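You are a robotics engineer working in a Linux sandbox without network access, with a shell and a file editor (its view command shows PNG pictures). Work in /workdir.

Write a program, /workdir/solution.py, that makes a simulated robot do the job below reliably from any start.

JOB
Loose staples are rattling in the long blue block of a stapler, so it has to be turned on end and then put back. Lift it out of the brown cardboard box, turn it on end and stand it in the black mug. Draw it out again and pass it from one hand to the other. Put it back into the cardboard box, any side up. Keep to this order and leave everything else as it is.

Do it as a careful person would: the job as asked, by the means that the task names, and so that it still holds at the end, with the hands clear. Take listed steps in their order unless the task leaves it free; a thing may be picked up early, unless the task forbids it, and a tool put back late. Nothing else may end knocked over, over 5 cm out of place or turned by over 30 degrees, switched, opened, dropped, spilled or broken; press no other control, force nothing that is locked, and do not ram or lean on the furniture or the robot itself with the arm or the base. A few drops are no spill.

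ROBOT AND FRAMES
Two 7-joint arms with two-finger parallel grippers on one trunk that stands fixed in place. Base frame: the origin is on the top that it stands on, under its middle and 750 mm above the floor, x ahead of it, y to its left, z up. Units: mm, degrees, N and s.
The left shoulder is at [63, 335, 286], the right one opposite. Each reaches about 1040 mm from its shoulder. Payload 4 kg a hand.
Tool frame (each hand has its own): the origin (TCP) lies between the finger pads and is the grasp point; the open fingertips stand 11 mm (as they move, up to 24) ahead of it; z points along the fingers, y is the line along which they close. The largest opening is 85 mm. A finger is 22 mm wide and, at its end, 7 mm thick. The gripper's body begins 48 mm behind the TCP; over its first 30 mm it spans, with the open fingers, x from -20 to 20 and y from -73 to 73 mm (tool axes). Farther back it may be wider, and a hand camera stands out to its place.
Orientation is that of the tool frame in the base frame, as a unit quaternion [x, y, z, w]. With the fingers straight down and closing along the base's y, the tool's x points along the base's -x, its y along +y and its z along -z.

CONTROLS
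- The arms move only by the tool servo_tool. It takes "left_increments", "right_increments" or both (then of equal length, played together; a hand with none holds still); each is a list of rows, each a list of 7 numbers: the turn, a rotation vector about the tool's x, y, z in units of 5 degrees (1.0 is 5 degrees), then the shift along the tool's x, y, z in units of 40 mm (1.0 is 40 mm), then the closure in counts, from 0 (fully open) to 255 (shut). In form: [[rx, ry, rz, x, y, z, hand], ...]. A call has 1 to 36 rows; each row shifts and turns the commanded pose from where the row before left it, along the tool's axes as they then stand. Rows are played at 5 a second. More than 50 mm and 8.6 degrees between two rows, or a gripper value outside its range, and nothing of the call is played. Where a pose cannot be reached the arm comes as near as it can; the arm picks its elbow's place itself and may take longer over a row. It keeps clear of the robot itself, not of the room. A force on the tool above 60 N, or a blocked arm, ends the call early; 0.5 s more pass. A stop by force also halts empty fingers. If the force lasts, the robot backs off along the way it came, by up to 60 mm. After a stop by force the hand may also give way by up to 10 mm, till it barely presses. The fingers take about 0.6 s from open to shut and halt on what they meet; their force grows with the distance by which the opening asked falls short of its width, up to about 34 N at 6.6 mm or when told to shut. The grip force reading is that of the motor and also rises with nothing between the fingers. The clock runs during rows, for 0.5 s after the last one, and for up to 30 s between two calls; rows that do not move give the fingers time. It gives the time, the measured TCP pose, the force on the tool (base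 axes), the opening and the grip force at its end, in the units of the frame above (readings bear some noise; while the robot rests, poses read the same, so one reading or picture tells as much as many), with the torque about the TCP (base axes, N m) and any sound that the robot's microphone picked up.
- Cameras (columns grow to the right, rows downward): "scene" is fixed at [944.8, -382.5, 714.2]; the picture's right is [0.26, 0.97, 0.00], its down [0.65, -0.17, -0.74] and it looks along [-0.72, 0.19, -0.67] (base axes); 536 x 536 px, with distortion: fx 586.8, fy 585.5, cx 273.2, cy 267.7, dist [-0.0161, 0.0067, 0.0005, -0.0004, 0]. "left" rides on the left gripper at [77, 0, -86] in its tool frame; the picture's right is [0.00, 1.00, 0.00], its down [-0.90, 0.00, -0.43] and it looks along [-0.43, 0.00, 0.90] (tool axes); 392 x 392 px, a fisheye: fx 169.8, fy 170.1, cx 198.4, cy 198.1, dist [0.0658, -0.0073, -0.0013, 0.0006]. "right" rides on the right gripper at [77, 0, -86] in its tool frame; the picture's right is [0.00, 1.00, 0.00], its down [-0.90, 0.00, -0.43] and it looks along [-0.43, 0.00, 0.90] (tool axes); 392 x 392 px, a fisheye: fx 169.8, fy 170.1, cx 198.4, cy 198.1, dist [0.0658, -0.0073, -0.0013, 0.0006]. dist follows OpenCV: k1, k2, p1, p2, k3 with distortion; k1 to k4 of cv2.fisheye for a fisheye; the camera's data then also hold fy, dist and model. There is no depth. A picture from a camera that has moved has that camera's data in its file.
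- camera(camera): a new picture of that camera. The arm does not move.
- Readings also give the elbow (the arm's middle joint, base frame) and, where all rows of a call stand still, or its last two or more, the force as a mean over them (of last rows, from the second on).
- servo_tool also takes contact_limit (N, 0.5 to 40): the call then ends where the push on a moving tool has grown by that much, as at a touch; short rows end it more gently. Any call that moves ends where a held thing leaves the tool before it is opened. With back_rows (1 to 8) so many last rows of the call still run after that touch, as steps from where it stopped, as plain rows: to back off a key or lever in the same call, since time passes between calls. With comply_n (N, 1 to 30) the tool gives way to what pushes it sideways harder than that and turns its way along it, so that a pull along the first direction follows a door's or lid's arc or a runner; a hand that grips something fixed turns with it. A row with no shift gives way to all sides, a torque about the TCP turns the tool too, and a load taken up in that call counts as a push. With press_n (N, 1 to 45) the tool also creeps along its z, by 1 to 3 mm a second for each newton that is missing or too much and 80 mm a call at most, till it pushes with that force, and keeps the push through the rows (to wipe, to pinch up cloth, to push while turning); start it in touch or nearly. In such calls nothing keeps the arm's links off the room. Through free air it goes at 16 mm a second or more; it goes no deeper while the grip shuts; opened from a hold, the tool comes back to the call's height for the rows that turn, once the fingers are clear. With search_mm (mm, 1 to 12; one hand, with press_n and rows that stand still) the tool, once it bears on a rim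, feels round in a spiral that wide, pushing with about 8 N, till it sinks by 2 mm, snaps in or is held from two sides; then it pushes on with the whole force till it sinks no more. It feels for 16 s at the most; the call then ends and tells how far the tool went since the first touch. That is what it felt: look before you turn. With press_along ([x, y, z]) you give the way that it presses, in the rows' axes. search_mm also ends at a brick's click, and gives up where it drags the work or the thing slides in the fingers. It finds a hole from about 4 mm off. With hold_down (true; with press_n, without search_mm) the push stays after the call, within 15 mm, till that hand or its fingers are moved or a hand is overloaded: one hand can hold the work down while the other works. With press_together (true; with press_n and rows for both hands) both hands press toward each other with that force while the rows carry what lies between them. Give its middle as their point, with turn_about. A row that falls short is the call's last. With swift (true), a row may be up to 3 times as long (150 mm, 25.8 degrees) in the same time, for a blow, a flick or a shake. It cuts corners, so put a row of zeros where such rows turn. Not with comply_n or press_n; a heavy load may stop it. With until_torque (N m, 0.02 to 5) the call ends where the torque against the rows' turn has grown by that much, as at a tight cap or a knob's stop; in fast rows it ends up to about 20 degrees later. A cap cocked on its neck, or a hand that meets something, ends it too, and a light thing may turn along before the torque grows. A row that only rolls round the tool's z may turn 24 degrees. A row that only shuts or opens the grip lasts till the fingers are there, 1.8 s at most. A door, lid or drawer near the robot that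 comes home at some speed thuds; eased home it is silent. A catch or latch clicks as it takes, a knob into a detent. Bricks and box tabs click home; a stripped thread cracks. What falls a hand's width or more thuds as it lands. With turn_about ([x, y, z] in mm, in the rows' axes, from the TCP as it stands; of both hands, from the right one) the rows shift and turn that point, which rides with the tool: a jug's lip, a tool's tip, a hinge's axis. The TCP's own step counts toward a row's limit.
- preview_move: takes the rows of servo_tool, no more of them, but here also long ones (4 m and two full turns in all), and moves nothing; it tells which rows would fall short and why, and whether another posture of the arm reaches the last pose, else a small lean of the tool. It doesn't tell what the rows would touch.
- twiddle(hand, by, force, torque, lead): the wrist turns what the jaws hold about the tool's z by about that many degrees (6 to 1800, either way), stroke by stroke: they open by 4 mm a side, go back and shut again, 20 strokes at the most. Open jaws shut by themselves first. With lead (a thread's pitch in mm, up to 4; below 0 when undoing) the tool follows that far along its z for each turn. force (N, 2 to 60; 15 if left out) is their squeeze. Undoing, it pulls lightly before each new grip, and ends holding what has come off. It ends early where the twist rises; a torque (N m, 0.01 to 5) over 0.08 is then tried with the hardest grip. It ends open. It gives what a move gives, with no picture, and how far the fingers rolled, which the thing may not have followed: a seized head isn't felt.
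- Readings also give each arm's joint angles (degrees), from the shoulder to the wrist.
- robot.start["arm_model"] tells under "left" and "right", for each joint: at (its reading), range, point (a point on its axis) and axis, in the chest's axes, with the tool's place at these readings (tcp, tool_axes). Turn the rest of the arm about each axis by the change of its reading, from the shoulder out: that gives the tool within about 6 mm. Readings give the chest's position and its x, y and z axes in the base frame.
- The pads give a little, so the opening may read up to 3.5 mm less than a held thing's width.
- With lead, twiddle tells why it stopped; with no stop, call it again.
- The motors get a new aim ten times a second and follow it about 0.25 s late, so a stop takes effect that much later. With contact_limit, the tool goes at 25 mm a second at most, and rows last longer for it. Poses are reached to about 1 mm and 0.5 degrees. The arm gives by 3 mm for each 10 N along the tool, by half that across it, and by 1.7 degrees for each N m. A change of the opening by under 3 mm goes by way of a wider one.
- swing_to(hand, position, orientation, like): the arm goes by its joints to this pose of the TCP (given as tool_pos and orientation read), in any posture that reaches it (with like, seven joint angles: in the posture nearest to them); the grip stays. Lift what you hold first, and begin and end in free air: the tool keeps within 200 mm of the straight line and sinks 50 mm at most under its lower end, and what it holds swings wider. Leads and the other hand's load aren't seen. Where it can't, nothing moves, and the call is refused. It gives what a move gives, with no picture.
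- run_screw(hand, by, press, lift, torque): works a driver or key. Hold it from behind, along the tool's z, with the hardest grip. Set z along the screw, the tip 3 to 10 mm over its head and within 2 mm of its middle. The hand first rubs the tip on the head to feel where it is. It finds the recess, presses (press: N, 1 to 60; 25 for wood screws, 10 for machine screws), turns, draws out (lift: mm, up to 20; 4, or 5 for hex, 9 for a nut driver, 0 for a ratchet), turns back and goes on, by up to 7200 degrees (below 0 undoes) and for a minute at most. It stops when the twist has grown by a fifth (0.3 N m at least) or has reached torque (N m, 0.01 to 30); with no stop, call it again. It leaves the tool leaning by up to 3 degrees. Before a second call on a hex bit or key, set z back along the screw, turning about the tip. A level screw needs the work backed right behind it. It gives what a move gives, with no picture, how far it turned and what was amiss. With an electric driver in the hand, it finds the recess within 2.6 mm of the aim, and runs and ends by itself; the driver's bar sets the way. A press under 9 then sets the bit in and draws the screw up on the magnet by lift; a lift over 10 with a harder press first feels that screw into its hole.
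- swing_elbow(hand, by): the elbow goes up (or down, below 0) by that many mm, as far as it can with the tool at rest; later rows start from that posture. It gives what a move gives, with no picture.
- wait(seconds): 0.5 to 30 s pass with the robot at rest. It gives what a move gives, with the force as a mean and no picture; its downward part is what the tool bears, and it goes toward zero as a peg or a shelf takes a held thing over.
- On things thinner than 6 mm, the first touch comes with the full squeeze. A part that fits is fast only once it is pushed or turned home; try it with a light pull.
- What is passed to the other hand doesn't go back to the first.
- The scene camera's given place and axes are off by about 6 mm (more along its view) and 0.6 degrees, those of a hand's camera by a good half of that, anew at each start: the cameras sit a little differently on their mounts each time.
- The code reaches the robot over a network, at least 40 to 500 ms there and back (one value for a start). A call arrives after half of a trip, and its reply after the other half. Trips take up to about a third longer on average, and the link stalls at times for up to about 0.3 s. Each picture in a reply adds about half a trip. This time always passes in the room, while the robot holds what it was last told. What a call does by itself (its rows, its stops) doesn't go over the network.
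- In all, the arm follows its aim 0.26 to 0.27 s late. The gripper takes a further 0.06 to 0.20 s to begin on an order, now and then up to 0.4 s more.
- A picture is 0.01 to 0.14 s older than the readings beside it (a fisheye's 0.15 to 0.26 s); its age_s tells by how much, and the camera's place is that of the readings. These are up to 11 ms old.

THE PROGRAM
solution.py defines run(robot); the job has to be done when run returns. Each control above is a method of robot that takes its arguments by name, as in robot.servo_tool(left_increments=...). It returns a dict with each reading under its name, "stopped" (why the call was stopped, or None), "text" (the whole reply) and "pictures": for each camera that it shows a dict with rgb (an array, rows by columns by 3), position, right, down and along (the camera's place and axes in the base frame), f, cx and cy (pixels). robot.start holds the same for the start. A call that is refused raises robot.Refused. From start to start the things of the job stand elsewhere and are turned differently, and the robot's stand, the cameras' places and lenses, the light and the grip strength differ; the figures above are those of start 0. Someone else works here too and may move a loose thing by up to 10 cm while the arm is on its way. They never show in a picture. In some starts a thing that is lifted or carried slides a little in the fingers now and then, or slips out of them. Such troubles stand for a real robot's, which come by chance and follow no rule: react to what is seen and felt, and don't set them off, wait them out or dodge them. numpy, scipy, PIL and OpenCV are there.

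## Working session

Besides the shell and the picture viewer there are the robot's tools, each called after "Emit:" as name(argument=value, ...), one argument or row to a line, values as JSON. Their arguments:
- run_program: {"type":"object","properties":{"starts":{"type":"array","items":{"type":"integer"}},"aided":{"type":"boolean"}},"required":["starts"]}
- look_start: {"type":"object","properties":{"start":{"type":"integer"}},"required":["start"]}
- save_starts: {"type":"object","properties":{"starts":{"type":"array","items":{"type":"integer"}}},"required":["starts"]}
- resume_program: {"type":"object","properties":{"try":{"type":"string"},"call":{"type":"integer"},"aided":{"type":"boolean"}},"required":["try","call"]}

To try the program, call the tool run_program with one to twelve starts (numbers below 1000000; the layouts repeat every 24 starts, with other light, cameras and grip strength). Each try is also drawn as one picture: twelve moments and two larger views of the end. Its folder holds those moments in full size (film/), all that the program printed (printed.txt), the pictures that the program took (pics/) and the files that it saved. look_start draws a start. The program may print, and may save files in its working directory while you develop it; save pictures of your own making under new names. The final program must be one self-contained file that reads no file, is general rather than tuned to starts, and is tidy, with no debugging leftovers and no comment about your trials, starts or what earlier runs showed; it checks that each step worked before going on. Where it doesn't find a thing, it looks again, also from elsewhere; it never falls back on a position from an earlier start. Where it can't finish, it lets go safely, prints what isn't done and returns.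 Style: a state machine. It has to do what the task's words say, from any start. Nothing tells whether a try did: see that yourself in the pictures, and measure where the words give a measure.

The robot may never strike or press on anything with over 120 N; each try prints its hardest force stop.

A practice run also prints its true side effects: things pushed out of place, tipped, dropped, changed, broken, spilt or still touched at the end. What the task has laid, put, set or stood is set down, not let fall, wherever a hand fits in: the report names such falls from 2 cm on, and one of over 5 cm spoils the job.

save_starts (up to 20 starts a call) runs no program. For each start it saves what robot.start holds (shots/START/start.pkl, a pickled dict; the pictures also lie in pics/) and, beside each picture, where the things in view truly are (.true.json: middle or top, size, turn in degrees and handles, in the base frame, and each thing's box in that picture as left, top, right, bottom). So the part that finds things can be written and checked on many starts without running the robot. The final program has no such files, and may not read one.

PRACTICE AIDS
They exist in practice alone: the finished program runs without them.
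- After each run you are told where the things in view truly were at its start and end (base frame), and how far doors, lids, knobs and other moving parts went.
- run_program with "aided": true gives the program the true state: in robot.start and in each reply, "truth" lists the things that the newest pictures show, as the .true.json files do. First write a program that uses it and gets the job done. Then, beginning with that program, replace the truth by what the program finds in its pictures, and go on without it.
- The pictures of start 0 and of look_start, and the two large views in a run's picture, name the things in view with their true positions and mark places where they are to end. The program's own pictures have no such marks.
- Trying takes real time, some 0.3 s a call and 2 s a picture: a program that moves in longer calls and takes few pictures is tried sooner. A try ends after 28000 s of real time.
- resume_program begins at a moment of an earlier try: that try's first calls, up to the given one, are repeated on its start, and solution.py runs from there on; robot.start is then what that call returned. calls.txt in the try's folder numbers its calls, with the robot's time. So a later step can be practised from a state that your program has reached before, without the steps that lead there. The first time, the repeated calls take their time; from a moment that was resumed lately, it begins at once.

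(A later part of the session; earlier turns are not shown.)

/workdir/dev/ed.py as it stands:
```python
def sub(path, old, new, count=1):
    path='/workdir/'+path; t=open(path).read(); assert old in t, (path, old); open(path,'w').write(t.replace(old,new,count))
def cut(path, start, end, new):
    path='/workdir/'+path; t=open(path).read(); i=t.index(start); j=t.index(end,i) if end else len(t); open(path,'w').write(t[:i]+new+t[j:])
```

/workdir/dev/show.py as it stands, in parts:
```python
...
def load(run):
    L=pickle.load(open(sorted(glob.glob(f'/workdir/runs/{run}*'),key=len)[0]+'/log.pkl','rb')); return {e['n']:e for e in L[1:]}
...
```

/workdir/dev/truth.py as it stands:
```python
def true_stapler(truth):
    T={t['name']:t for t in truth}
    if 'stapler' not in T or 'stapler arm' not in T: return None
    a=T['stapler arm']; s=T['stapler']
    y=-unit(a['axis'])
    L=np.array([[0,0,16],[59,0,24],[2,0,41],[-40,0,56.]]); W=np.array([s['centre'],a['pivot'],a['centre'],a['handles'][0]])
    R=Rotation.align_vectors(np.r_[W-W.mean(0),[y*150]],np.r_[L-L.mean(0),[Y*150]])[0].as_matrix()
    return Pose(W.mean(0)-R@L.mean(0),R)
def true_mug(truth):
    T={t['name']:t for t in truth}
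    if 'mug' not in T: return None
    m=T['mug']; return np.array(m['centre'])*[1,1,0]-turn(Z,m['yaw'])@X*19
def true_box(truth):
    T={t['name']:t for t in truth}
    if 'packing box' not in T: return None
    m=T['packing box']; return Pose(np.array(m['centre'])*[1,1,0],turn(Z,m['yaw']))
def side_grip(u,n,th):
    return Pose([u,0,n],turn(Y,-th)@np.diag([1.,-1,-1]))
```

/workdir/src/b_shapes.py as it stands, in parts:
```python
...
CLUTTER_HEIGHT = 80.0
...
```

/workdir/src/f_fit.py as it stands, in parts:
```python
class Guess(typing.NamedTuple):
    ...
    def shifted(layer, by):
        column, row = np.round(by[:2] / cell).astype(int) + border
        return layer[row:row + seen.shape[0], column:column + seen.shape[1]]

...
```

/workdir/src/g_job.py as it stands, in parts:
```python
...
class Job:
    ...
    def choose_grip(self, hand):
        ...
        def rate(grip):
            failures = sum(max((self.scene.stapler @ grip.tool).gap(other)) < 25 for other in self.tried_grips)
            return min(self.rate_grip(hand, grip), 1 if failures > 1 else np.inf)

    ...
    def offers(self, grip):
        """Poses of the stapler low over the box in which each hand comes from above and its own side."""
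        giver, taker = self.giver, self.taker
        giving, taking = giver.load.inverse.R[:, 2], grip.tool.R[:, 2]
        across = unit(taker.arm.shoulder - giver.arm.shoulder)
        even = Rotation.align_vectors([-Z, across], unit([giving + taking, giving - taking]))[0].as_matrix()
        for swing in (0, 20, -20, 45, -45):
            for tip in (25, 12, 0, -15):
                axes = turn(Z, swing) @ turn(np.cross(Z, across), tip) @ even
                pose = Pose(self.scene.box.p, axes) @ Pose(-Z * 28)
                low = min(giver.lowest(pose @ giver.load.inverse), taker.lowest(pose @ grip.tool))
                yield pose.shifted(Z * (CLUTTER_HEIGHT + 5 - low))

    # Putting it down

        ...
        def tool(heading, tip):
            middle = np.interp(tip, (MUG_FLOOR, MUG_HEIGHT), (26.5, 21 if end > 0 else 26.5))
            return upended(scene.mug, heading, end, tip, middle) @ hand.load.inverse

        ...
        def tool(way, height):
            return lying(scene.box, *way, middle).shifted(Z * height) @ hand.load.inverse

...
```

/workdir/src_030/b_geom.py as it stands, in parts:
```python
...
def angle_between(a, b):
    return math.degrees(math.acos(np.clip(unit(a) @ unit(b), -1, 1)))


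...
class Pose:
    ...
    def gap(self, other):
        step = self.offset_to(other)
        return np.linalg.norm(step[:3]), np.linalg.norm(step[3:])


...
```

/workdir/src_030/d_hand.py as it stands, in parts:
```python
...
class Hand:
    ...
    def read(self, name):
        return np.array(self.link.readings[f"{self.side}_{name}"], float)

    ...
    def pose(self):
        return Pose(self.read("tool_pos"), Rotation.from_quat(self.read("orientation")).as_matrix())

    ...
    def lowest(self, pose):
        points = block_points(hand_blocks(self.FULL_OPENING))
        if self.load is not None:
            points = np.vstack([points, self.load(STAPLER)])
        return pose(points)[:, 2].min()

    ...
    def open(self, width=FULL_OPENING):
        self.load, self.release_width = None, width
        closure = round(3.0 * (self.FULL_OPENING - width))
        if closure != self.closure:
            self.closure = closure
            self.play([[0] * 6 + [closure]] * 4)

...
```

```bash
cd /workdir && cat src/e_view.py src/f_fit.py; cat build.sh; cat dev/mk.sh; cat dev/exp_flip.py; cat dev/exp_slips.py
```

```text
# ------------------------------------------------------------------ seeing

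LIKE = 0.55  # the likeness from which a thing counts as seen
DARK = 105  # the brightness that the stapler's base stays under

# How far a guess may be off: shifts along, then turns about, three axes.
ON_TABLE, FROM_AFAR = (15, 15, 0, 0, 0, 8), (15, 15, 5, 0, 0, 8)
LYING_FLAT, PROPPED_UP = (10, 10, 1, 1, 1, 6), (6, 6, 1, 4, 4, 8)
ALONG_A_BAR, IN_THE_FINGERS = (12, 8, 8, 20, 8, 8), (8, 1, 8, 1, 12, 1)


class View:
    """One picture with its camera, and the colour maps that tell the things apart."""

    def __init__(self, picture, mount=Pose(), gains=(1, 1, 1), blinds=()):
        u, _, v = np.linalg.svd(np.transpose([picture["right"], picture["down"], picture["along"]]))
        self.pose = Pose(picture["position"], u @ v) @ mount
        self.focal = np.array([picture["f"], picture.get("fy", picture["f"])])
        self.centre = np.array([picture["cx"], picture["cy"]])
        self.lens = np.r_[picture.get("dist", []), np.zeros(5)]
        self.fisheye = picture.get("model") == "fisheye"
        self.rgb = cv2.GaussianBlur(picture["rgb"].astype(np.float32), (0, 0), 0.6) * np.float32(gains)
        red, green, blue = cv2.split(self.rgb)
        self.maps = {
            "blue": np.clip(np.minimum(blue - green, 0.75 * (blue - red)) / (blue + 12) / 0.25, -0.2, 1),
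            "brown": np.clip(np.minimum(red - green, 1.2 * (green - blue)) / (red + 12) / 0.2, -0.2, 1),
            "light": np.log(np.minimum(green, blue) + 12),
            "dark": -np.log(self.rgb.max(axis=2) + 12),
        }
        self.open = np.zeros(red.shape, np.uint8)
        self.open[5:-5, 5:-5] = 1
        if self.fisheye:
            rows, columns = np.indices(red.shape)
            self.open[np.hypot(columns - self.centre[0], rows - self.centre[1]) > 0.51 * len(red)] = 0
        for part in blinds:
            cv2.fillConvexPoly(self.open, cv2.convexHull(np.int32(self.project(part))), 0)

    def project(self, points, camera=None):
        camera = camera or self.pose
        x, y, z = np.moveaxis((np.asarray(points) - camera.p) @ camera.R, -1, 0)
        k = self.lens
        if self.fisheye:
            r = np.hypot(x, y) + 1e-9
            t = np.arctan2(r, z)
            scale = t * (1 + k[0] * t ** 2 + k[1] * t ** 4 + k[2] * t ** 6 + k[3] * t ** 8) / r
            x, y = x * scale, y * scale
        else:
            depth = np.maximum(z, 0.5 * np.hypot(x, y) + 1e-6)
            x, y = x / depth, y / depth
            r2 = x * x + y * y
            scale = 1 + k[0] * r2 + k[1] * r2 ** 2 + k[4] * r2 ** 3
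            x, y = (x * scale + 2 * k[2] * x * y + k[3] * (r2 + 2 * x * x),
                    y * scale + 2 * k[3] * x * y + k[2] * (r2 + 2 * y * y))
        return np.stack([x, y], -1) * self.focal + self.centre

    def area(self, corners):
        """The mask of what a convex solid covers."""
        outline = self.project(silhouette(corners, self.pose.p)[0])
        return cv2.fillPoly(np.zeros_like(self.open), [np.int32(outline.round())], 1)

    def shows(self, pixels):
        columns, rows = np.moveaxis(np.clip(pixels, 0, len(self.open) - 1).astype(int), -1, 0)
        return self.open[rows, columns] > 0

    @staticmethod
    def sample(image, pixels):
        return cv2.remap(image, np.float32(pixels), None, cv2.INTER_LINEAR, borderMode=cv2.BORDER_REPLICATE)

    def neutral_gains(self):
        """The gains for red, green and blue that make the table grey."""
        pixels = self.project(cuboid(np.arange(200, 700, 7), np.arange(-400, 400, 7), [0]))
        colours = self.sample(self.rgb, pixels[None])[0][self.shows(pixels)]
        tint = np.median(np.vstack([colours, np.full(3, 100)]), axis=0)
        return np.clip(tint.mean() / tint, 0.8, 1.25)

    def edges(self, colour, pixels, normals, reach):
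        """How far out along each normal the colour ends (pixels), and how plain that edge is."""
        offsets = np.arange(-2 * reach - 6, 2 * reach + 7) / 2
        lines = pixels[:, None] + offsets[:, None] * normals[:, None]
        value, rgb = self.sample(self.maps[colour], lines), self.sample(self.rgb, lines)
        drop = np.maximum(value[:, 1:-11], value[:, 4:-8]) - (value[:, 10:-2] + value[:, 12:]) / 2
        change = np.linalg.norm(rgb[:, 4:-8] - rgb[:, 8:-4], axis=2)
        change /= change.max(axis=1, keepdims=True) + 8
        score = np.clip(drop, 0, 0.8) * (0.3 + change) * (1 - 0.4 * (offsets[6:-6] / reach) ** 2)
        rows, best = np.arange(len(score)), np.clip(score.argmax(1), 1, score.shape[1] - 2)
        before, at, after = (score[rows, best + i] for i in (-1, 0, 1))
        fine = np.clip(0.5 * (after - before) / np.maximum(2 * at - before - after, 1e-6), -1, 1)
        return offsets[6:-6][best] + fine / 2, np.clip(drop[rows, best] / 0.4 - 0.3, 0, 1)


def silhouette(corners, eye, spacing=4.0):
    """Points along the outline of a convex solid as seen from eye, and the outline's direction."""
    rays = unit(corners - eye)
    flat = rays @ turn_onto(Z, rays.mean(0))
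    flat = flat[:, :2] / np.maximum(flat[:, 2:], 0.05)
    loop = corners[cv2.convexHull(np.float32(flat), returnPoints=False)[:, 0]]
    loop = np.vstack([loop, loop[:1]])
    seen = np.r_[0, np.cumsum(np.linalg.norm(np.diff(unit(loop - eye), axis=0), axis=1))]
    stride = spacing / np.linalg.norm(corners.mean(0) - eye)
    at = np.arange(0.5 * stride, seen[-1], stride)
    side = np.searchsorted(seen, at) - 1
    points = np.transpose([np.interp(at, seen, axis) for axis in loop.T])
    return points, unit(loop[side + 1] - loop[side])


class Camera:
    """A camera, with what has been learnt of its seat on the mount and of its colour cast."""

    MOUNT_DOUBT = np.array([3, 3, 5, 0.5, 0.5, 0.5])

    def __init__(self, link, name):
        self.link, self.name, self.mount, self.gains = link, name, None, None

    def view(self, blinds=()):
        picture = self.link.call("camera", camera=self.name)["pictures"][self.name]
        if self.gains is None:
            self.gains = View(picture, blinds=blinds).neutral_gains()
        return View(picture, self.mount or Pose(), self.gains, blinds)

    def calibrate(self, views, guess):
        """Learn the seat from pictures of a known shape; gives their least likeness to it, and its pose."""
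        pose, mount = fit(views, guess, mount_doubt=self.MOUNT_DOUBT)
        for view in views:
            view.pose = view.pose @ mount
        share = min(likeness([view], guess.shape, pose) for view in views)
        if share > LIKE:
            self.mount = mount
        return share, pose


class Guess(typing.NamedTuple):
    """Where a shape may be, and by how much it may be shifted and turned (along frame, else its own axes)."""
    shape: Shape
    pose: Pose
    doubt: tuple
    frame: Pose = None

    def varied(self, amounts):
        frame = self.frame or self.pose
        return frame.nudged(amounts * self.doubt) @ frame.inverse @ self.pose


def in_sight(points, eye, vessels):
    """Which points no wall hides. A vessel is its height and a test for points over its floor."""
    clear = np.ones(len(points), bool)
    for height, is_over in vessels:
        climb = np.clip((height + 4 - points[:, 2:]) / np.maximum(eye[2] - points[:, 2:], 1), 0, 1)
        inside = is_over(points + np.linspace(0, 1, 4)[:, None, None] * climb * (eye - points))
        clear &= inside.all(0) | ~inside.any(0)
    return clear


def behind_base(points, eye):
    """Which points of the cover the base plate hides from the eye, all in the stapler's frame."""
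    crossing = points + (eye - points) * points[:, 2:] / np.maximum(points[:, 2:] - eye[2], 1)
    return (eye[2] < 0) & (np.abs(crossing[:, :2]) < BASE.corners.max(axis=0)[:2] + 2).all(axis=1)


def outlines(views, shape, pose):
    """Which shape to trace in which picture: of a stapler seen from underneath, also the base."""
    return [(view, shape) for view in views] + [
        (view, BASE) for view in views if shape is COVER and unit(pose.inverse(view.pose.p))[2] < -0.5]


def trace(view, camera, shape, pose, reach, vessels):
    """The visible outline: its points, their pixels and normals, the offsets and weights of edges."""
    points, along = silhouette(pose(shape.corners), camera.p)
    pixels = view.project(points, camera)
    normals = unit(view.project(points + 0.1 * along, camera) - pixels)[:, ::-1] * [1, -1]
    offsets, weights = view.edges(shape.colour, pixels, normals, reach)
    seen = view.shows(pixels) & in_sight(points, camera.p, vessels)
    if shape is COVER:
        seen &= ~behind_base(pose.inverse(points), pose.inverse(camera.p))
    return points[seen], pixels[seen], normals[seen], offsets[seen], weights[seen]


def support(views, shape, pose, vessels=()):
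    """The share of the outline that the pictures bear out; part of the base's is always lost in shadow."""
    borne = []
    for view, part in outlines(views, shape, pose):
        offsets, weights = trace(view, view.pose, part, pose, 4, vessels)[3:]
        borne.extend(np.minimum(2 * weights, 1) / (1 + (offsets / 1.6) ** 4) / (0.75 if part is BASE else 1))
    return min(1, sum(borne) / max(len(borne), 15 * len(views)))


def base_shown(views, stapler, vessels):
    """The share of the base's middle line that looks evenly dark, where the cover does not hide it."""
    line, dark = stapler(cuboid(np.arange(-69, 70, 3), [0], [4])), []
    for view in views:
        if unit(stapler.inverse(view.pose.p))[2] < 0.6:
            pixels = view.project(line)
            colours = view.sample(view.rgb, pixels[None])[0]
            even = (colours[1:].max(axis=1) < DARK) & (np.abs(np.diff(colours, axis=0)).max(axis=1) < 7)
            dark.extend(even[(view.shows(pixels) & in_sight(line, view.pose.p, vessels))[1:]])
    return (sum(dark) + 15) / (len(dark) + 20)


def blue_explained(views, stapler):
    """The share of the blue patches at the stapler's place that lies where its cover should show."""
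    shares = []
    for view in views:
        cover, base = (view.area(stapler(shape.corners)) for shape in (COVER, BASE))
        within = cv2.dilate(cover, None) > 0
        patches = cv2.connectedComponents(view.open * (view.maps["blue"] > 0.6))[1]
        touched = np.isin(patches, np.setdiff1d(patches[within], 0))
        if stapler.inverse(view.pose.p)[2] < 0:
            within &= cv2.erode(base, None) == 0
        shares.append(((touched & within).sum() + 10) / (touched.sum() + 10 + min(10, within.sum() / 20)))
    return np.mean(shares)


def fit(views, guess, vessels=(), mount_doubt=np.zeros(6), reaches=(14, 9, 6, 4, 3)):
    """Lay the outlines onto the pictures' edges; gives the pose, and the camera's shift on its mount."""
    amounts = np.zeros(12)

    def unpack(amounts):
        return guess.varied(amounts[:6]), Pose().nudged(amounts[6:] * mount_doubt)

    def misses(amounts):
        pose, shift = unpack(amounts)
        return np.concatenate([((view.project(pose(own), view.pose @ shift) - edge) * normals).sum(1)
                               for view, own, edge, normals, _ in matches])

    free = np.nonzero(np.r_[guess.doubt, mount_doubt])[0]
    for reach in reaches:
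        (pose, shift), matches = unpack(amounts), []
        for view, shape in outlines(views, guess.shape, guess.pose):
            points, pixels, normals, offsets, weights = trace(
                view, view.pose @ shift, shape, pose, reach, vessels)
            edge = pixels + normals * offsets[:, None]
            matches.append((view, pose.inverse(points), edge, normals, weights))
        weights = np.concatenate([match[-1] for match in matches])
        miss = misses(amounts)
        slopes = np.transpose([misses(amounts + 0.01 * step) - miss for step in np.eye(len(amounts))[free]])
        slopes, change = slopes / 0.01, np.zeros(len(free))
        for _ in range(6):
            trust = weights / (1 + ((miss + slopes @ change) / (0.3 * reach)) ** 2) ** 2 / (0.5 * reach) ** 2
            change = -np.linalg.solve(slopes.T @ (slopes * trust[:, None]) + np.eye(len(free)),
                                      slopes.T @ (trust * miss) + amounts[free])
        amounts[free] += change
    return unpack(amounts)


def likely_places(view, shape, count):
    """Where the picture, laid out at the height of the shape's top, has the most edges along its outline."""
    cell, border, height = 3.0, 45, shape.corners[:, 2].max()
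    ground = np.dstack(np.meshgrid(np.arange(100, 920, cell), np.arange(-700, 700, cell), [height]))
    pixels = view.project(ground)
    seen = view.shows(pixels) & (unit(view.pose.p - ground)[..., 2] > 0.45)
    colour = view.sample(view.maps[shape.colour], pixels)
    inside = np.pad(np.where(seen, cv2.dilate(colour, np.ones((3, 3))), -9), border, constant_values=-9)
    outside = np.pad(np.where(seen, cv2.blur(colour, (3, 3)), 9), border, constant_values=9)
    points, along = silhouette(shape.corners * [1, 1, 0], Z * 2000, 2.0)
    points, along = (part[np.linspace(0, len(part) - 1, 32).astype(int)] for part in (points, along))
    outward = np.cross(along, Z) * np.sign(np.cross(along, Z)[0] @ points[0])

    def shifted(layer, by):
        column, row = np.round(by[:2] / cell).astype(int) + border
        return layer[row:row + seen.shape[0], column:column + seen.shape[1]]

    best, headings = np.zeros(seen.shape, np.float32), np.zeros(seen.shape)
    for heading in [0] if shape is RIM else range(0, 180, 6):
        R = turn(Z, heading)
        score = sum(np.clip(shifted(inside, R @ (p - 3 * n)) - shifted(outside, R @ (p + 7 * n)), 0.1, 0.5)
                    for p, n in zip(points, outward)) / len(points)
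        headings[score > best] = heading
        best = np.maximum(best, score)
    best = cv2.GaussianBlur(best, (0, 0), 0.7)
    peaks = (best == cv2.dilate(best, np.ones((15, 15)))) & (best > 0.2)
    return [Pose(ground[peaks][i] * [1, 1, 0], turn(Z, headings[peaks][i]))
            for i in np.argsort(-best[peaks])[:count]]


def blue_bars(views, point, count):
    """Poses (x along them) of the bars near a point, as long as the cover, that look bluest in all views."""
    cell, spread = 6.0, 36
    corner = point * [1, 1, 0] - np.array([spread, spread, 0]) * cell
    cells = np.moveaxis(np.indices((2 * spread, 2 * spread, 30)), 0, -1)
    votes = 0
    for view in views:
        pixels = view.project(corner + cell * cells).reshape(2 * spread, -1, 2)
        without_glints = cv2.morphologyEx(view.maps["blue"], cv2.MORPH_CLOSE, np.ones((7, 7)))
        blue = view.sample(cv2.blur(without_glints, (5, 5)), pixels)
        maybe_base = view.sample(cv2.dilate(view.rgb.max(axis=2), np.ones((5, 5))), pixels) < DARK
        votes += np.maximum(blue * view.shows(pixels), 0.4 * (maybe_base | ~view.shows(pixels)))
    votes = np.pad((votes.reshape(cells.shape[:3]) / len(views)) ** 2, 12)
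    middles = np.transpose(np.unravel_index(np.argsort(-votes, axis=None)[:2500], votes.shape))
    axes = np.array([turn(Z, 137.5 * i) @ turn(Y, -math.degrees(math.asin(i / 300))) for i in range(300)])
    steps = np.round(np.linspace(-63, 63, 11)[:, None, None] / cell * axes[:, :, 0]).astype(int)
    scores = np.mean([votes[tuple((middles[:, None] + step).T)] for step in steps], axis=0)

    def bar(axis, middle):
        return Pose(corner + cell * (middles[middle] - 12), axes[axis])

    def rating(index):
        return scores[index] ** 0.5 * blue_explained(views, bar(*index) @ COVER_AXIS.inverse)

    while count and scores.max() > 0.2:
        bluest = [(axis, row.argmax()) for axis, row in enumerate(scores) if row.max() > 0.7 * scores.max()]
        axis, middle = max(bluest, key=rating)
        yield bar(axis, middle)
        scores[:, np.linalg.norm(middles - middles[middle], axis=1) < 70 / cell] = 0
        count -= 1


def brownness(view, box):
    """The share of the box's opening that shows brown."""
    pixels = view.project(box(cuboid(*np.linspace(-0.85 * BOX_HALF, 0.85 * BOX_HALF, 9).T, [BOX_HEIGHT])))
    brown = view.sample(view.maps["brown"], pixels[None])[0][view.shows(pixels)] > 0.4
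    return brown.sum() / max(len(brown), 20)


def likeness(views, shape, pose):
    """How well (0 to 1) the pictures show the mug's rim, or the box with its brown inside, in this pose."""
    brown = max(brownness(view, pose) for view in views) if shape is BOX else 1
    return support(views, shape, pose) * min(1, brown / 0.45)


def locate(views, shape, near):
    """The best likeness of the box or the mug at or around a pose, and where that is."""
    def rated(start):
        flipped = start @ Pose(R=turn(Z, 180))
        pose = fit(views, Guess(shape, start if start.gap(near)[1] < 90 else flipped, ON_TABLE))[0]
        return likeness(views, shape, pose), pose

    found = [rated(near)]
    if found[0][0] < 0.75:
        found += [rated(place) for view in views for place in likely_places(view, shape, 4)
                  if place.gap(near)[0] < 150]
    return max(found, key=lambda rating: rating[0])

#!/bin/bash
cd /workdir
P="src/a_head.py src/b_geom.py src/b_shapes.py src/e_view.py src/f_fit.py src/c_arm.py src/d_hand.py src/g_job.py"
if [ "$1" = final ]; then cat $P > solution.py; else cat $P dev/truth.py $2 dev/rec.py > solution.py; fi
python3 -c "import ast;ast.parse(open('solution.py').read())" && wc -l solution.py
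#!/bin/bash
cd /workdir; (cat dev/$1.py; shift; for l in "$@"; do echo "$l"; done) > dev/inj.py; ./build.sh dev dev/inj.py

# practice only: prop the stapler on the box wall in a chosen roll, then go on from a chosen stage
def _kind(g): return ('shallow' if g.opening==52 else {37.2:'cover',48:'hinge',33:'head',12:'foot',41:'base'}[g.widths[1]])+f'{g.tool.p[0]:+.0f}/{math.degrees(math.asin(abs(g.tool.R[0,2]))):.0f}'
def run(robot):
    key=int(sum(robot.start['pictures']['scene']['position'])*10)%100000; rng=np.random.default_rng(key+SEED)
    job=Job(robot); sc=job.scene; link=sc.camera.link; job.MOST_VISITS=12
    armed=[True]; _lift=job.lift; _choose=job.choose_grip
    def choose_grip(h):
        S=sc.stapler; head=['SUM',job.to_do[0].name[:4],'at',sc.box.inverse(S(STAPLER_MIDDLE)).round().astype(int),'up',S.R[2].round(2)]
        if armed[0] and job.to_do[0] is State.PASS_OVER: return choose([Grip(g.tool@Pose(R=turn(Z,180)),*g[1:]) for g in end_grips([(90,48),(100,48)])],lambda g:job.rate_grip(h,g),3,.5,'x')
        try: g=_choose(h)
        except Trouble: print(*head); raise
        print(*head,_kind(g),round(float(job.rate_grip(h,g)),1))
        return g
    def lift(h,g):
        _lift(h,g)
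        if armed[0] and job.to_do[0] is State.PASS_OVER:
            armed[0]=False
            walls=sc.box(BOX_WALLS[BOX_WALLS[:,2]>49]); blocks=np.array([[(-70,73),(-18,18),(30,56)],[(-75,75),(-19,19),(0,8)]],float)
            for _ in range(300):
                a=rng.choice([0,90,180,270]); R=sc.box.R@turn(Z,a+rng.uniform(-25,25))@turn(Y,rng.uniform(34,43))@turn(X,rng.choice(ROLLS))
                P=Pose(sc.box(turn(Z,a)@np.r_[-(95 if a%180==0 else 62)+45,rng.uniform(-25,25),0]),R)@Pose(-STAPLER_MIDDLE); P=P.shifted(Z*(4-P(STAPLER)[:,2].min()))
                d=unit(-R[:,0]*[1,1,0])
                for k in range(80):
                    if block_distance(blocks,P.inverse(walls))<1: break
                    P=P.shifted(d)
                low=P(STAPLER)[P(STAPLER)[:,2]<45]
                if k==0 or not (np.abs(sc.box.inverse(low)[:,:2])<BOX_HALF-4).all(): continue
                T=P@h.load.inverse
                if h.ease(T.shifted(Z*60),T)>12 and sc.room([T],58)>3: break
            else: print('SUM no pose'); return
            h.travel(T.shifted(Z*60)); h.feel(T.shifted(-Z*5),4); h.let_go(); h.move(h.pose@Pose(-Z*65))
            stage=STAGES[key%len(STAGES)]
            if stage=='STAN': job.to_do.insert(0,State.STAND_IN_MUG)
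            if stage=='PUT_': job.to_do.remove(State.PASS_OVER)
            raise Trouble('propped')
    job.lift=lift; job.choose_grip=choose_grip
    job.run()

# practice only: let the stapler slip several times, at chosen stages
def _kind(g): return ('shallow' if g.opening==52 else {37.2:'cover',48:'hinge',33:'head',12:'foot',41:'base'}[g.widths[1]])+f'{g.tool.p[0]:+.0f}/{math.degrees(math.asin(abs(g.tool.R[0,2]))):.0f}'
ROLLS=(0,40,-40,65,-65); PITCH=(-25,40); SPREAD=22
def run(robot):
    rng=np.random.default_rng(int(sum(robot.start['pictures']['scene']['position'])*10)%100000+SEED)
    job=Job(robot); sc=job.scene; link=sc.camera.link; job.MOST_VISITS=12
    left=dict(COUNTS)
    def slip(h):
        S=h.pose@h.load
        if abs(S.R[2,0])<.7:
            for _ in range(30):
                sg=-np.sign(h.load.inverse.p[0])
                R=turn(Z,rng.normal()*15)@S.R@turn(Y,sg*rng.uniform(*PITCH))@turn(X,rng.choice(ROLLS))
                P=Pose(sc.box.p+np.r_[rng.normal(size=2)*SPREAD,0],R)@Pose(-STAPLER_MIDDLE)@h.load.inverse
                P=P.shifted(Z*(rng.uniform(62,85)-h.lowest(P)))
                if h.ease(P)>12 and sc.room([P],85)>5: h.travel(P); break
        else: h.move(h.pose.shifted(-Z*rng.uniform(0,20)))
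        link.call('servo_tool',**{h.side+'_increments':[[0]*6+[90]]*7})
        link.call('servo_tool',**{h.side+'_increments':[[0]*6+[255]]*5})
        if h.read('opening')>3: link.call('servo_tool',**{h.side+'_increments':[[0]*6+[20]]*4+[[0,0,0,*(h.pose.R.T@Z*.4-Z*.6),20]]*3+[[0]*6+[255]]*5})
        h.check_load(True)
    _lift=job.lift; _choose=job.choose_grip
    def choose_grip(h):
        S=sc.stapler; head=['SUM',job.to_do[0].name[:4],'at',sc.box.inverse(S(STAPLER_MIDDLE)).round().astype(int),'up',S.R[2].round(2)]
        try: g=_choose(h)
        except Trouble: print(*head); raise
        print(*head,_kind(g),round(float(job.rate_grip(h,g)),1))
        return g
    def lift(h,g):
        k=job.to_do[0].name[:4]; home=job.to_do[0] is not State.STAND_IN_MUG or (g in TURNING_GRIPS)
        _lift(h,g)
        if left.get(k,0)>0 and home:
            left[k]-=1; slip(h)
    _put=job.put_back
    def put_back():
        if left.get('TAKE',0)>0: left['TAKE']-=1; slip(job.taker)
        return _put()
    job.lift=lift; job.choose_grip=choose_grip; job.put_back=put_back
    job.run()
```

```bash
cd /workdir && for s in 0 5; do echo == $s; cat runs/036_start$s/printed.txt | cut -c1-220 | head -30; grep -n -i -B6 -A6 "way" runs/036_start$s/log.txt | cut -c1-260 | head -60; done; cat dev/rec.py
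```

```text
== 0
SUM STAN at [ 3  0 32] up [-0.   -0.01  1.  ] cover-36/22 5.1
Could not take up the stapler: propped.
SUM STAN at [-57  -2  61] up [-0.7   0.02 -0.71] base-42/22 5.5
SUM PASS at [-329  -12   78] up [-1.   -0.   -0.02] base-42/22 3.0
Could not draw it out and pass it to the other hand: something is in the left hand's way.
SUM 152 calls 414 s {'ez': 441, 'S': 12.0} (18, 'recover/find_stapler')
158-  #111 297 ser r n=36 p=[459 -128 266] F=[0.0 -0.2 -2.4] op=37.8 J=[-14 21 -21 104 -37 59 -53] ez=680 
159-  #112 299 ser r n=7 p=[457 -90 271] F=[0.6 0.1 -1.7] op=37.8 J=[-18 26 -22 109 -54 59 -58] ez=667 
160-  #113 see right pass_over/track_load
161-      S* [ 458. -109.  232.] [ 0.01 -0.27 -0.96] [-0.01  0.96 -0.27] arm [-0.0] dS [-0.5 -0.1  2.4  0.6 -1.2  0.5] grip [-43.   0.   7.] 159 dM [-0.9 -1.8] dB [-1.2  0.1]
162-  #114 302 ser l n=4 p=[501 361 320] F=[-0.1 -0.6 -0.9] op=58.6 J=[1 18 7 82 -2 80 2] ez=686 
163-  #115 309 ser l n=32 p=[460 80 186] F=[2.7 3.8 30.9] op=58.6 J=[-12 69 -6 109 -80 96 -3] ez=441 
164:Could not draw it out and pass it to the other hand: something is in the left hand's way.
165-  #116 315 ser l n=28 p=[462 88 281] F=[0.3 -1.0 -0.1] op=58.6 J=[-14 58 -8 113 -82 99 -10] ez=508 
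166-  #117 317 ser l n=4 p=[461 88 281] F=[-0.6 -0.1 0.5] op=85.2 J=[-14 58 -8 113 -82 99 -10] ez=508 
167-  #118 324 ser l n=29 p=[500 362 321] F=[0.4 0.8 1.0] op=85.2 J=[0 18 6 82 -2 80 2] ez=684 
168-  #119 329 ser r n=19 p=[402 -186 240] F=[-0.3 0.5 -2.6] op=37.8 J=[6 14 -20 104 5 62 -56] ez=694 
169-  #120 see right recover/find_box
170-      S* [ 441. -205.  231.] [ 0.83 -0.43 -0.36] [-0.32  0.17 -0.93] arm [-0.0] grip [-43.   0.   7.] 159 dM [-0.9 -1.8] dB [-1.2  0.1]
== 5
SUM STAN at [ 3  0 31] up [0. 0. 1.] cover-36/22 7.7
Could not take up the stapler: propped.
SUM PASS at [-49  -4  54] up [-0.6  -0.32 -0.73] base-42/22 3.8
Could not draw it out and pass it to the other hand: something is in the left hand's way.
SUM 123 calls 331 s {'ez': 438, 'S': 7.0} (15, 'pick_up')
117-  #83 222 ser r n=36 p=[461 -48 266] F=[-0.2 -0.7 -2.2] op=37.9 J=[-8 25 -20 106 -53 55 -55] ez=666 
118-  #84 224 ser r n=4 p=[458 -44 271] F=[0.1 -1.1 -2.5] op=37.9 J=[-10 26 -21 108 -57 55 -60] ez=663 
119-  #85 see right pass_over/track_load
120-      S* [458. -60. 232.] [-0.01 -0.24 -0.97] [-0.01  0.97 -0.24] arm [-0.0] dS [-1.5  0.4  4.8  0.6  0.2  0.3] grip [-42.   0.   6.] 157 dM [-2.7  0.5] dB [-1.1  1.1]
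121-  #86 226 ser l n=4 p=[501 363 321] F=[-0.7 0.6 0.1] op=58.4 J=[1 18 7 82 -2 80 2] ez=684 
122-  #87 233 ser l n=32 p=[460 131 184] F=[3.0 2.7 28.8] op=58.4 J=[-20 69 -6 107 -73 96 -6] ez=438 
123:Could not draw it out and pass it to the other hand: something is in the left hand's way.
124-  #88 239 ser l n=28 p=[458 139 286] F=[-0.1 0.2 -0.4] op=58.4 J=[-22 57 -8 112 -75 100 -14] ez=517 
125-  #89 241 ser l n=4 p=[458 139 285] F=[0.5 0.1 0.2] op=85.5 J=[-22 57 -8 112 -75 100 -14] ez=517 
126-  #90 248 ser l n=29 p=[501 364 319] F=[-1.1 0.4 0.1] op=85.5 J=[-3 18 2 82 -1 80 1] ez=686 
127-  #91 253 ser r n=20 p=[414 -141 239] F=[-0.1 0.3 -2.8] op=37.9 J=[15 18 -17 100 6 64 -57] ez=689 
128-  #92 see right recover/find_box
129-      S* [ 451. -157.  229.] [ 0.85 -0.37 -0.39] [-0.36  0.15 -0.92] arm [-0.0] grip [-41.  -0.   6.] 157 dM [-2.7  0.5] dB [-1.1  1.1]

# ---- development recorder (not part of the final program)
import pickle, traceback, time as _time
JOB=[]
_init=Job.__init__
def _i(s,r): _init(s,r); JOB.append(s)
Job.__init__=_i
def _where():
    return '/'.join(f.name for f in traceback.extract_stack() if f.name in('survey','pick_up','stand_in_mug','pass_over','put_back','check','recover','give_up','find_mug','find_box','calibrate','find_stapler','track_stapler','track_load'))
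class Recorder:
    def __init__(s,robot):
        s._r=robot; s.start=robot.start; s.Refused=robot.Refused; s.log=[]; s.state=dict(robot.start); s.n=0; s.truth=None; s.worst={}
        s.log.append(dict(n=0,note='start',reply=dict(robot.start),state={}))
    def compare(s):
        if not s.truth or not JOB: return
        sc=JOB[0].scene; t=s.truth; s.truth=None; out=[]
        S,M,B=true_stapler(t),true_mug(t),true_box(t)
        if S is not None:
            out.append(f'S* {S.p.round()} {S.R[:,0].round(2)} {S.R[:,2].round(2)} arm {[x["now"] for x in t if x["name"]=="stapler arm"]}')
            if sc.stapler is not None and ('track' in s.note): out.append(f'dS {S.offset_to(sc.stapler).round(1)}'); s.worst['S']=max(s.worst.get('S',0),round(float(S.gap(sc.stapler)[0]),1))
            for h in sc.hands:
                if h.load is not None:
                    g=S.inverse@h.pose; out.append(f'grip {g.p.round()} {math.degrees(math.atan2(g.R[0,2],-g.R[2,2])):.0f}')
        if M is not None and sc.mug is not None: out.append(f'dM {(sc.mug.p-M)[:2].round(1)}')
        if B is not None and sc.box is not None: out.append(f'dB {(sc.box.p-B.p)[:2].round(1)}')
        print('     ',*out)
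    def __getattr__(s,name):
        def f(**kw):
            s.compare()
            r=getattr(s._r,name)(**kw); s.n+=1
            s.state.update({k:v for k,v in r.items() if k not in('pictures','truth','text','arm_model')})
            if name=='camera':
                s.note=_where(); s.truth=r.get('truth'); print(f'  #{s.n} see',kw['camera'],s.note)
                cam={c.name:((c.mount or Pose()).p,(c.mount or Pose()).R,c.gains) for c in [h.camera for h in JOB[0].scene.hands]+[JOB[0].scene.camera]}[kw['camera']] if JOB else None
                s.log.append(dict(n=s.n,note=s.note,cam=kw['camera'],reply=r,calib=cam,state={k:v for k,v in s.state.items() if k not in('pictures','truth','text','arm_model')}))
            elif name!='preview_move':
                h=kw.get('hand') or ('left' if 'left_increments' in kw else 'right')
                g=lambda k:s.state[h+'_'+k]
                print(f"  #{s.n} {s.state['clock']:.0f} {name[:3]} {h[0]} n={len(kw.get(h+'_increments',[]))} p={[round(x) for x in g('tool_pos')]} F={g('force')} op={g('opening')} J={[round(j) for j in g('joint angles')]} ez={g('elbow')[2]:.0f}".replace(', ',' '), ('STOP: '+r['stopped'].split('; the commanded')[0].split('): ')[-1][:60]) if r['stopped'] else '', *[f'{k}: {v}' for k,v in r.items() if 'sound' in k or 'short' in k or 'heard' in k])
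                s.worst['ez']=min(s.worst.get('ez',999),round(g('elbow')[2]))
            return r
        return f
_run=run
_move=Hand.move; EASE=[]
def _m(s,*g): EASE.append((round(s.route(*g)[0]),_where())); return _move(s,*g)
Hand.move=_m
def run(robot):
    global print
    import builtins
    np.set_printoptions(suppress=True)
    out=open('log.txt','w')
    def print(*a,**k):
        builtins.print(*a,file=out,flush=True)
        if str(a[0]).startswith(('Could','The stapler','CRASH','Not done','SUM')): builtins.print(*a)
    rec=Recorder(robot)
    try: _run(rec)
    except Exception: print('CRASH',traceback.format_exc())
    finally:
        print('SUM',rec.n,'calls',round(rec.state['clock']),'s',rec.worst,min(EASE))
        pickle.dump(rec.log,open('log.pkl','wb'))
```

```bash
cd /workdir && cp -r src src_036 && python3 - <<'E'
exec(open('/workdir/dev/ed.py').read())
sub('src/g_job.py','''                low = min(giver.lowest(pose @ giver.load.inverse), taker.lowest(pose @ grip.tool))
                yield pose.shifted(Z * (CLUTTER_HEIGHT + 5 - low))
''','''                low = min(giver.lowest(pose @ giver.load.inverse), taker.lowest(pose @ grip.tool))
                if max(angle_between(axes @ fingers, -Z) for fingers in (giving, taking)) < 82:
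                    yield pose.shifted(Z * (CLUTTER_HEIGHT + 5 - low))
''')
sub('src/g_job.py','''            failures = sum(max((self.scene.stapler @ grip.tool).gap(other)) < 25 for other in self.tried_grips)
''','''            tool = self.scene.stapler @ grip.tool
            failures = sum(max(tool.gap(other)) < 25 for other in self.tried_grips)
''')
E
dev/mk.sh exp_flip "SEED=1" "ROLLS=(180,)" "STAGES=('PASS',)"; awk 'length>110{print FILENAME": "FNR}' src/*.py
```

```text
1490 solution.py
```

Emit:
run_program(
  starts=[0,3,5],
  aided=true,
)

```text
start 0: the program ran to its end; ended at 279 s after 107 calls; force stops 0; side effects: none; picture: runs/037_start0/film.png
truly, at the start (base frame, mm): stapler middle [460.0, -80.0, 20.0], turned 90.0 degrees; mug middle [455.0, -413.0, 48.0], turned -146.0 degrees; packing box middle [460.0, -80.0, 25.0], turned 90.0 degrees; stapler arm middle [460.0, -78.0, 45.0], turned to -0.0 degrees (shut 0.0, open 9.0); wooden stick middle [388.0, 171.0, 70.0], turned 158.0 degrees; fruit bread pack middle [369.0, 177.0, 30.0], turned -135.0 degrees; rubber stamp middle [270.0, 20.0, 39.0], turned 100.0 degrees; cracker pack middle [522.0, 245.0, 27.0], turned 165.0 degrees; wafer pack middle [448.0, 230.0, 20.0], turned 155.0 degrees; ink pad middle [250.0, -90.0, 8.0], turned 90.0 degrees; wooden bowl middle [440.0, 248.0, 31.0], turned 90.0 degrees; index card middle [310.0, -230.0, 1.0], turned 178.0 degrees; plain sheet middle [537.0, 317.0, 58.0]
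truly, at the end (base frame, mm): stapler middle [460.0, -81.0, 20.0], turned 90.0 degrees; mug middle [455.0, -413.0, 48.0], turned -146.0 degrees; packing box middle [460.0, -81.0, 25.0], turned 90.0 degrees; plain sheet middle [537.0, 317.0, 58.0]; drink sachet middle [459.0, 336.0, 48.0], turned 89.0 degrees; drink sachet middle [461.0, 336.0, 31.0], turned 92.0 degrees; drink sachet middle [462.0, 338.0, 23.0], turned 89.0 degrees; drink sachet middle [463.0, 336.0, 14.0], turned 86.0 degrees; cracker pack middle [522.0, 245.0, 27.0], turned 165.0 degrees; cake pack middle [361.0, 297.0, 31.0], turned 150.0 degrees; wooden bowl middle [440.0, 248.0, 31.0], turned 90.0 degrees; pressed-flat bag blank middle [528.0, 451.0, 4.0]; wafer pack middle [448.0, 230.0, 20.0], turned 155.0 degrees; wooden stick middle [388.0, 171.0, 70.0], turned 158.0 degrees; printed sheet middle [524.0, 498.0, 3.0]; printed sheet middle [531.0, 506.0, 0.0]
truly, parts that move: stapler arm turns from 0 (shut) to 9 (open) degrees: -0 at the start, -0 to -0 on the way, -0 at the end
SUM STAN at [ 3  0 32] up [-0.  0.  1.] cover-36/22 5.0
Could not take up the stapler: propped.
SUM PASS at [-54  -7  60] up [-0.69  0.04 -0.73] cover-48/90 3.0
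SUM 107 calls 278 s {'ez': 529, 'S': 16.5} (17, 'pick_up')

start 3: the program ran to its end; ended at 261 s after 105 calls; force stops 0; side effects: none; picture: runs/037_start3/film.png
truly, at the start (base frame, mm): stapler middle [510.0, -30.0, 20.0], turned 90.0 degrees; mug middle [553.0, -291.0, 48.0], turned -22.0 degrees; packing box middle [510.0, -30.0, 25.0], turned 90.0 degrees; wooden stick middle [438.0, 221.0, 70.0], turned 158.0 degrees; stapler arm middle [510.0, -28.0, 45.0], turned to -0.0 degrees (shut 0.0, open 9.0); fruit bread pack middle [419.0, 227.0, 30.0], turned -135.0 degrees; rubber stamp middle [320.0, 70.0, 39.0], turned 100.0 degrees; index card middle [360.0, -180.0, 1.0], turned 178.0 degrees; wafer pack middle [498.0, 280.0, 20.0], turned 155.0 degrees; wooden bowl middle [490.0, 298.0, 31.0], turned 90.0 degrees; ink pad middle [300.0, -40.0, 8.0], turned 90.0 degrees; cracker pack middle [572.0, 295.0, 27.0], turned 165.0 degrees; cake pack middle [411.0, 347.0, 31.0], turned 150.0 degrees; plain sheet middle [587.0, 367.0, 58.0]; drink sachet middle [509.0, 386.0, 48.0], turned 89.0 degrees; drink sachet middle [511.0, 386.0, 31.0], turned 92.0 degrees
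truly, at the end (base frame, mm): stapler middle [506.0, -31.0, 20.0], turned 88.0 degrees; mug middle [553.0, -291.0, 48.0], turned -22.0 degrees; packing box middle [510.0, -31.0, 25.0], turned 90.0 degrees; drink sachet middle [509.0, 386.0, 48.0], turned 89.0 degrees; plain sheet middle [587.0, 367.0, 58.0]; drink sachet middle [511.0, 386.0, 31.0], turned 92.0 degrees; wooden stick middle [438.0, 221.0, 70.0], turned 158.0 degrees; drink sachet middle [512.0, 388.0, 23.0], turned 89.0 degrees; cake pack middle [411.0, 347.0, 31.0], turned 150.0 degrees; drink sachet middle [513.0, 386.0, 14.0], turned 86.0 degrees; wooden bowl middle [490.0, 298.0, 31.0], turned 90.0 degrees; cracker pack middle [572.0, 295.0, 27.0], turned 165.0 degrees; wafer pack middle [498.0, 280.0, 20.0], turned 155.0 degrees; fruit bread pack middle [419.0, 227.0, 30.0], turned -135.0 degrees; tub lid middle [270.0, 418.0, 74.0], turned 83.0 degrees; ice cream tub middle [270.0, 418.0, 38.0], turned 83.0 degrees
truly, parts that move: stapler arm turns from 0 (shut) to 9 (open) degrees: -0 at the start, -0 to -0 on the way, -0 at the end
SUM STAN at [ 3  0 29] up [-0.  0.  1.] cover-36/22 6.6
Could not take up the stapler: propped.
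SUM PASS at [-56 -40  62] up [-0.7  -0.46 -0.56] head-47/50 3.6
SUM 105 calls 261 s {'ez': 489, 'S': 10.4} (14, 'pick_up')

start 5: the program ran to its end; ended at 298 s after 117 calls; force stops 0; side effects: none; picture: runs/037_start5/film.png
truly, at the start (base frame, mm): stapler middle [460.0, -30.0, 20.0], turned 90.0 degrees; mug middle [599.0, -239.0, 48.0], turned -180.0 degrees; packing box middle [460.0, -30.0, 25.0], turned 90.0 degrees; wooden stick middle [388.0, 221.0, 70.0], turned 158.0 degrees; index card middle [310.0, -180.0, 1.0], turned 178.0 degrees; stapler arm middle [460.0, -28.0, 45.0], turned to -0.0 degrees (shut 0.0, open 9.0); rubber stamp middle [270.0, 70.0, 39.0], turned 100.0 degrees; fruit bread pack middle [369.0, 227.0, 30.0], turned -135.0 degrees; ink pad middle [250.0, -40.0, 8.0], turned 90.0 degrees; wafer pack middle [448.0, 280.0, 20.0], turned 155.0 degrees; wooden bowl middle [440.0, 298.0, 31.0], turned 90.0 degrees
truly, at the end (base frame, mm): stapler middle [462.0, -34.0, 20.0], turned 90.0 degrees; mug middle [599.0, -239.0, 48.0], turned -180.0 degrees; packing box middle [458.0, -31.0, 25.0], turned 89.0 degrees; plain sheet middle [537.0, 367.0, 58.0]; drink sachet middle [459.0, 386.0, 48.0], turned 89.0 degrees; drink sachet middle [461.0, 386.0, 31.0], turned 92.0 degrees; drink sachet middle [462.0, 388.0, 23.0], turned 89.0 degrees; cracker pack middle [522.0, 295.0, 27.0], turned 165.0 degrees; wooden stick middle [388.0, 221.0, 70.0], turned 158.0 degrees; drink sachet middle [463.0, 386.0, 14.0], turned 86.0 degrees; wooden bowl middle [440.0, 298.0, 31.0], turned 90.0 degrees; wafer pack middle [448.0, 280.0, 20.0], turned 155.0 degrees; cake pack middle [361.0, 347.0, 31.0], turned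 150.0 degrees; fruit bread pack middle [369.0, 227.0, 30.0], turned -135.0 degrees; tub lid middle [220.0, 418.0, 74.0], turned 83.0 degrees; pressed-flat bag blank middle [426.0, 608.0, 15.0]
truly, parts that move: stapler arm turns from 0 (shut) to 9 (open) degrees: -0 at the start, -0 to 0.2 on the way, -0 at the end
SUM STAN at [ 4  0 31] up [0. 0. 1.] cover-36/22 7.7
Could not take up the stapler: propped.
SUM PASS at [-46  -6  58] up [-0.61 -0.32 -0.73] base-42/22 3.6
SUM 117 calls 298 s {'ez': 489, 'S': 5.9} (14, 'pass_over')
```

```bash
cd /workdir && ./build.sh dev
```

```text
1449 solution.py
```

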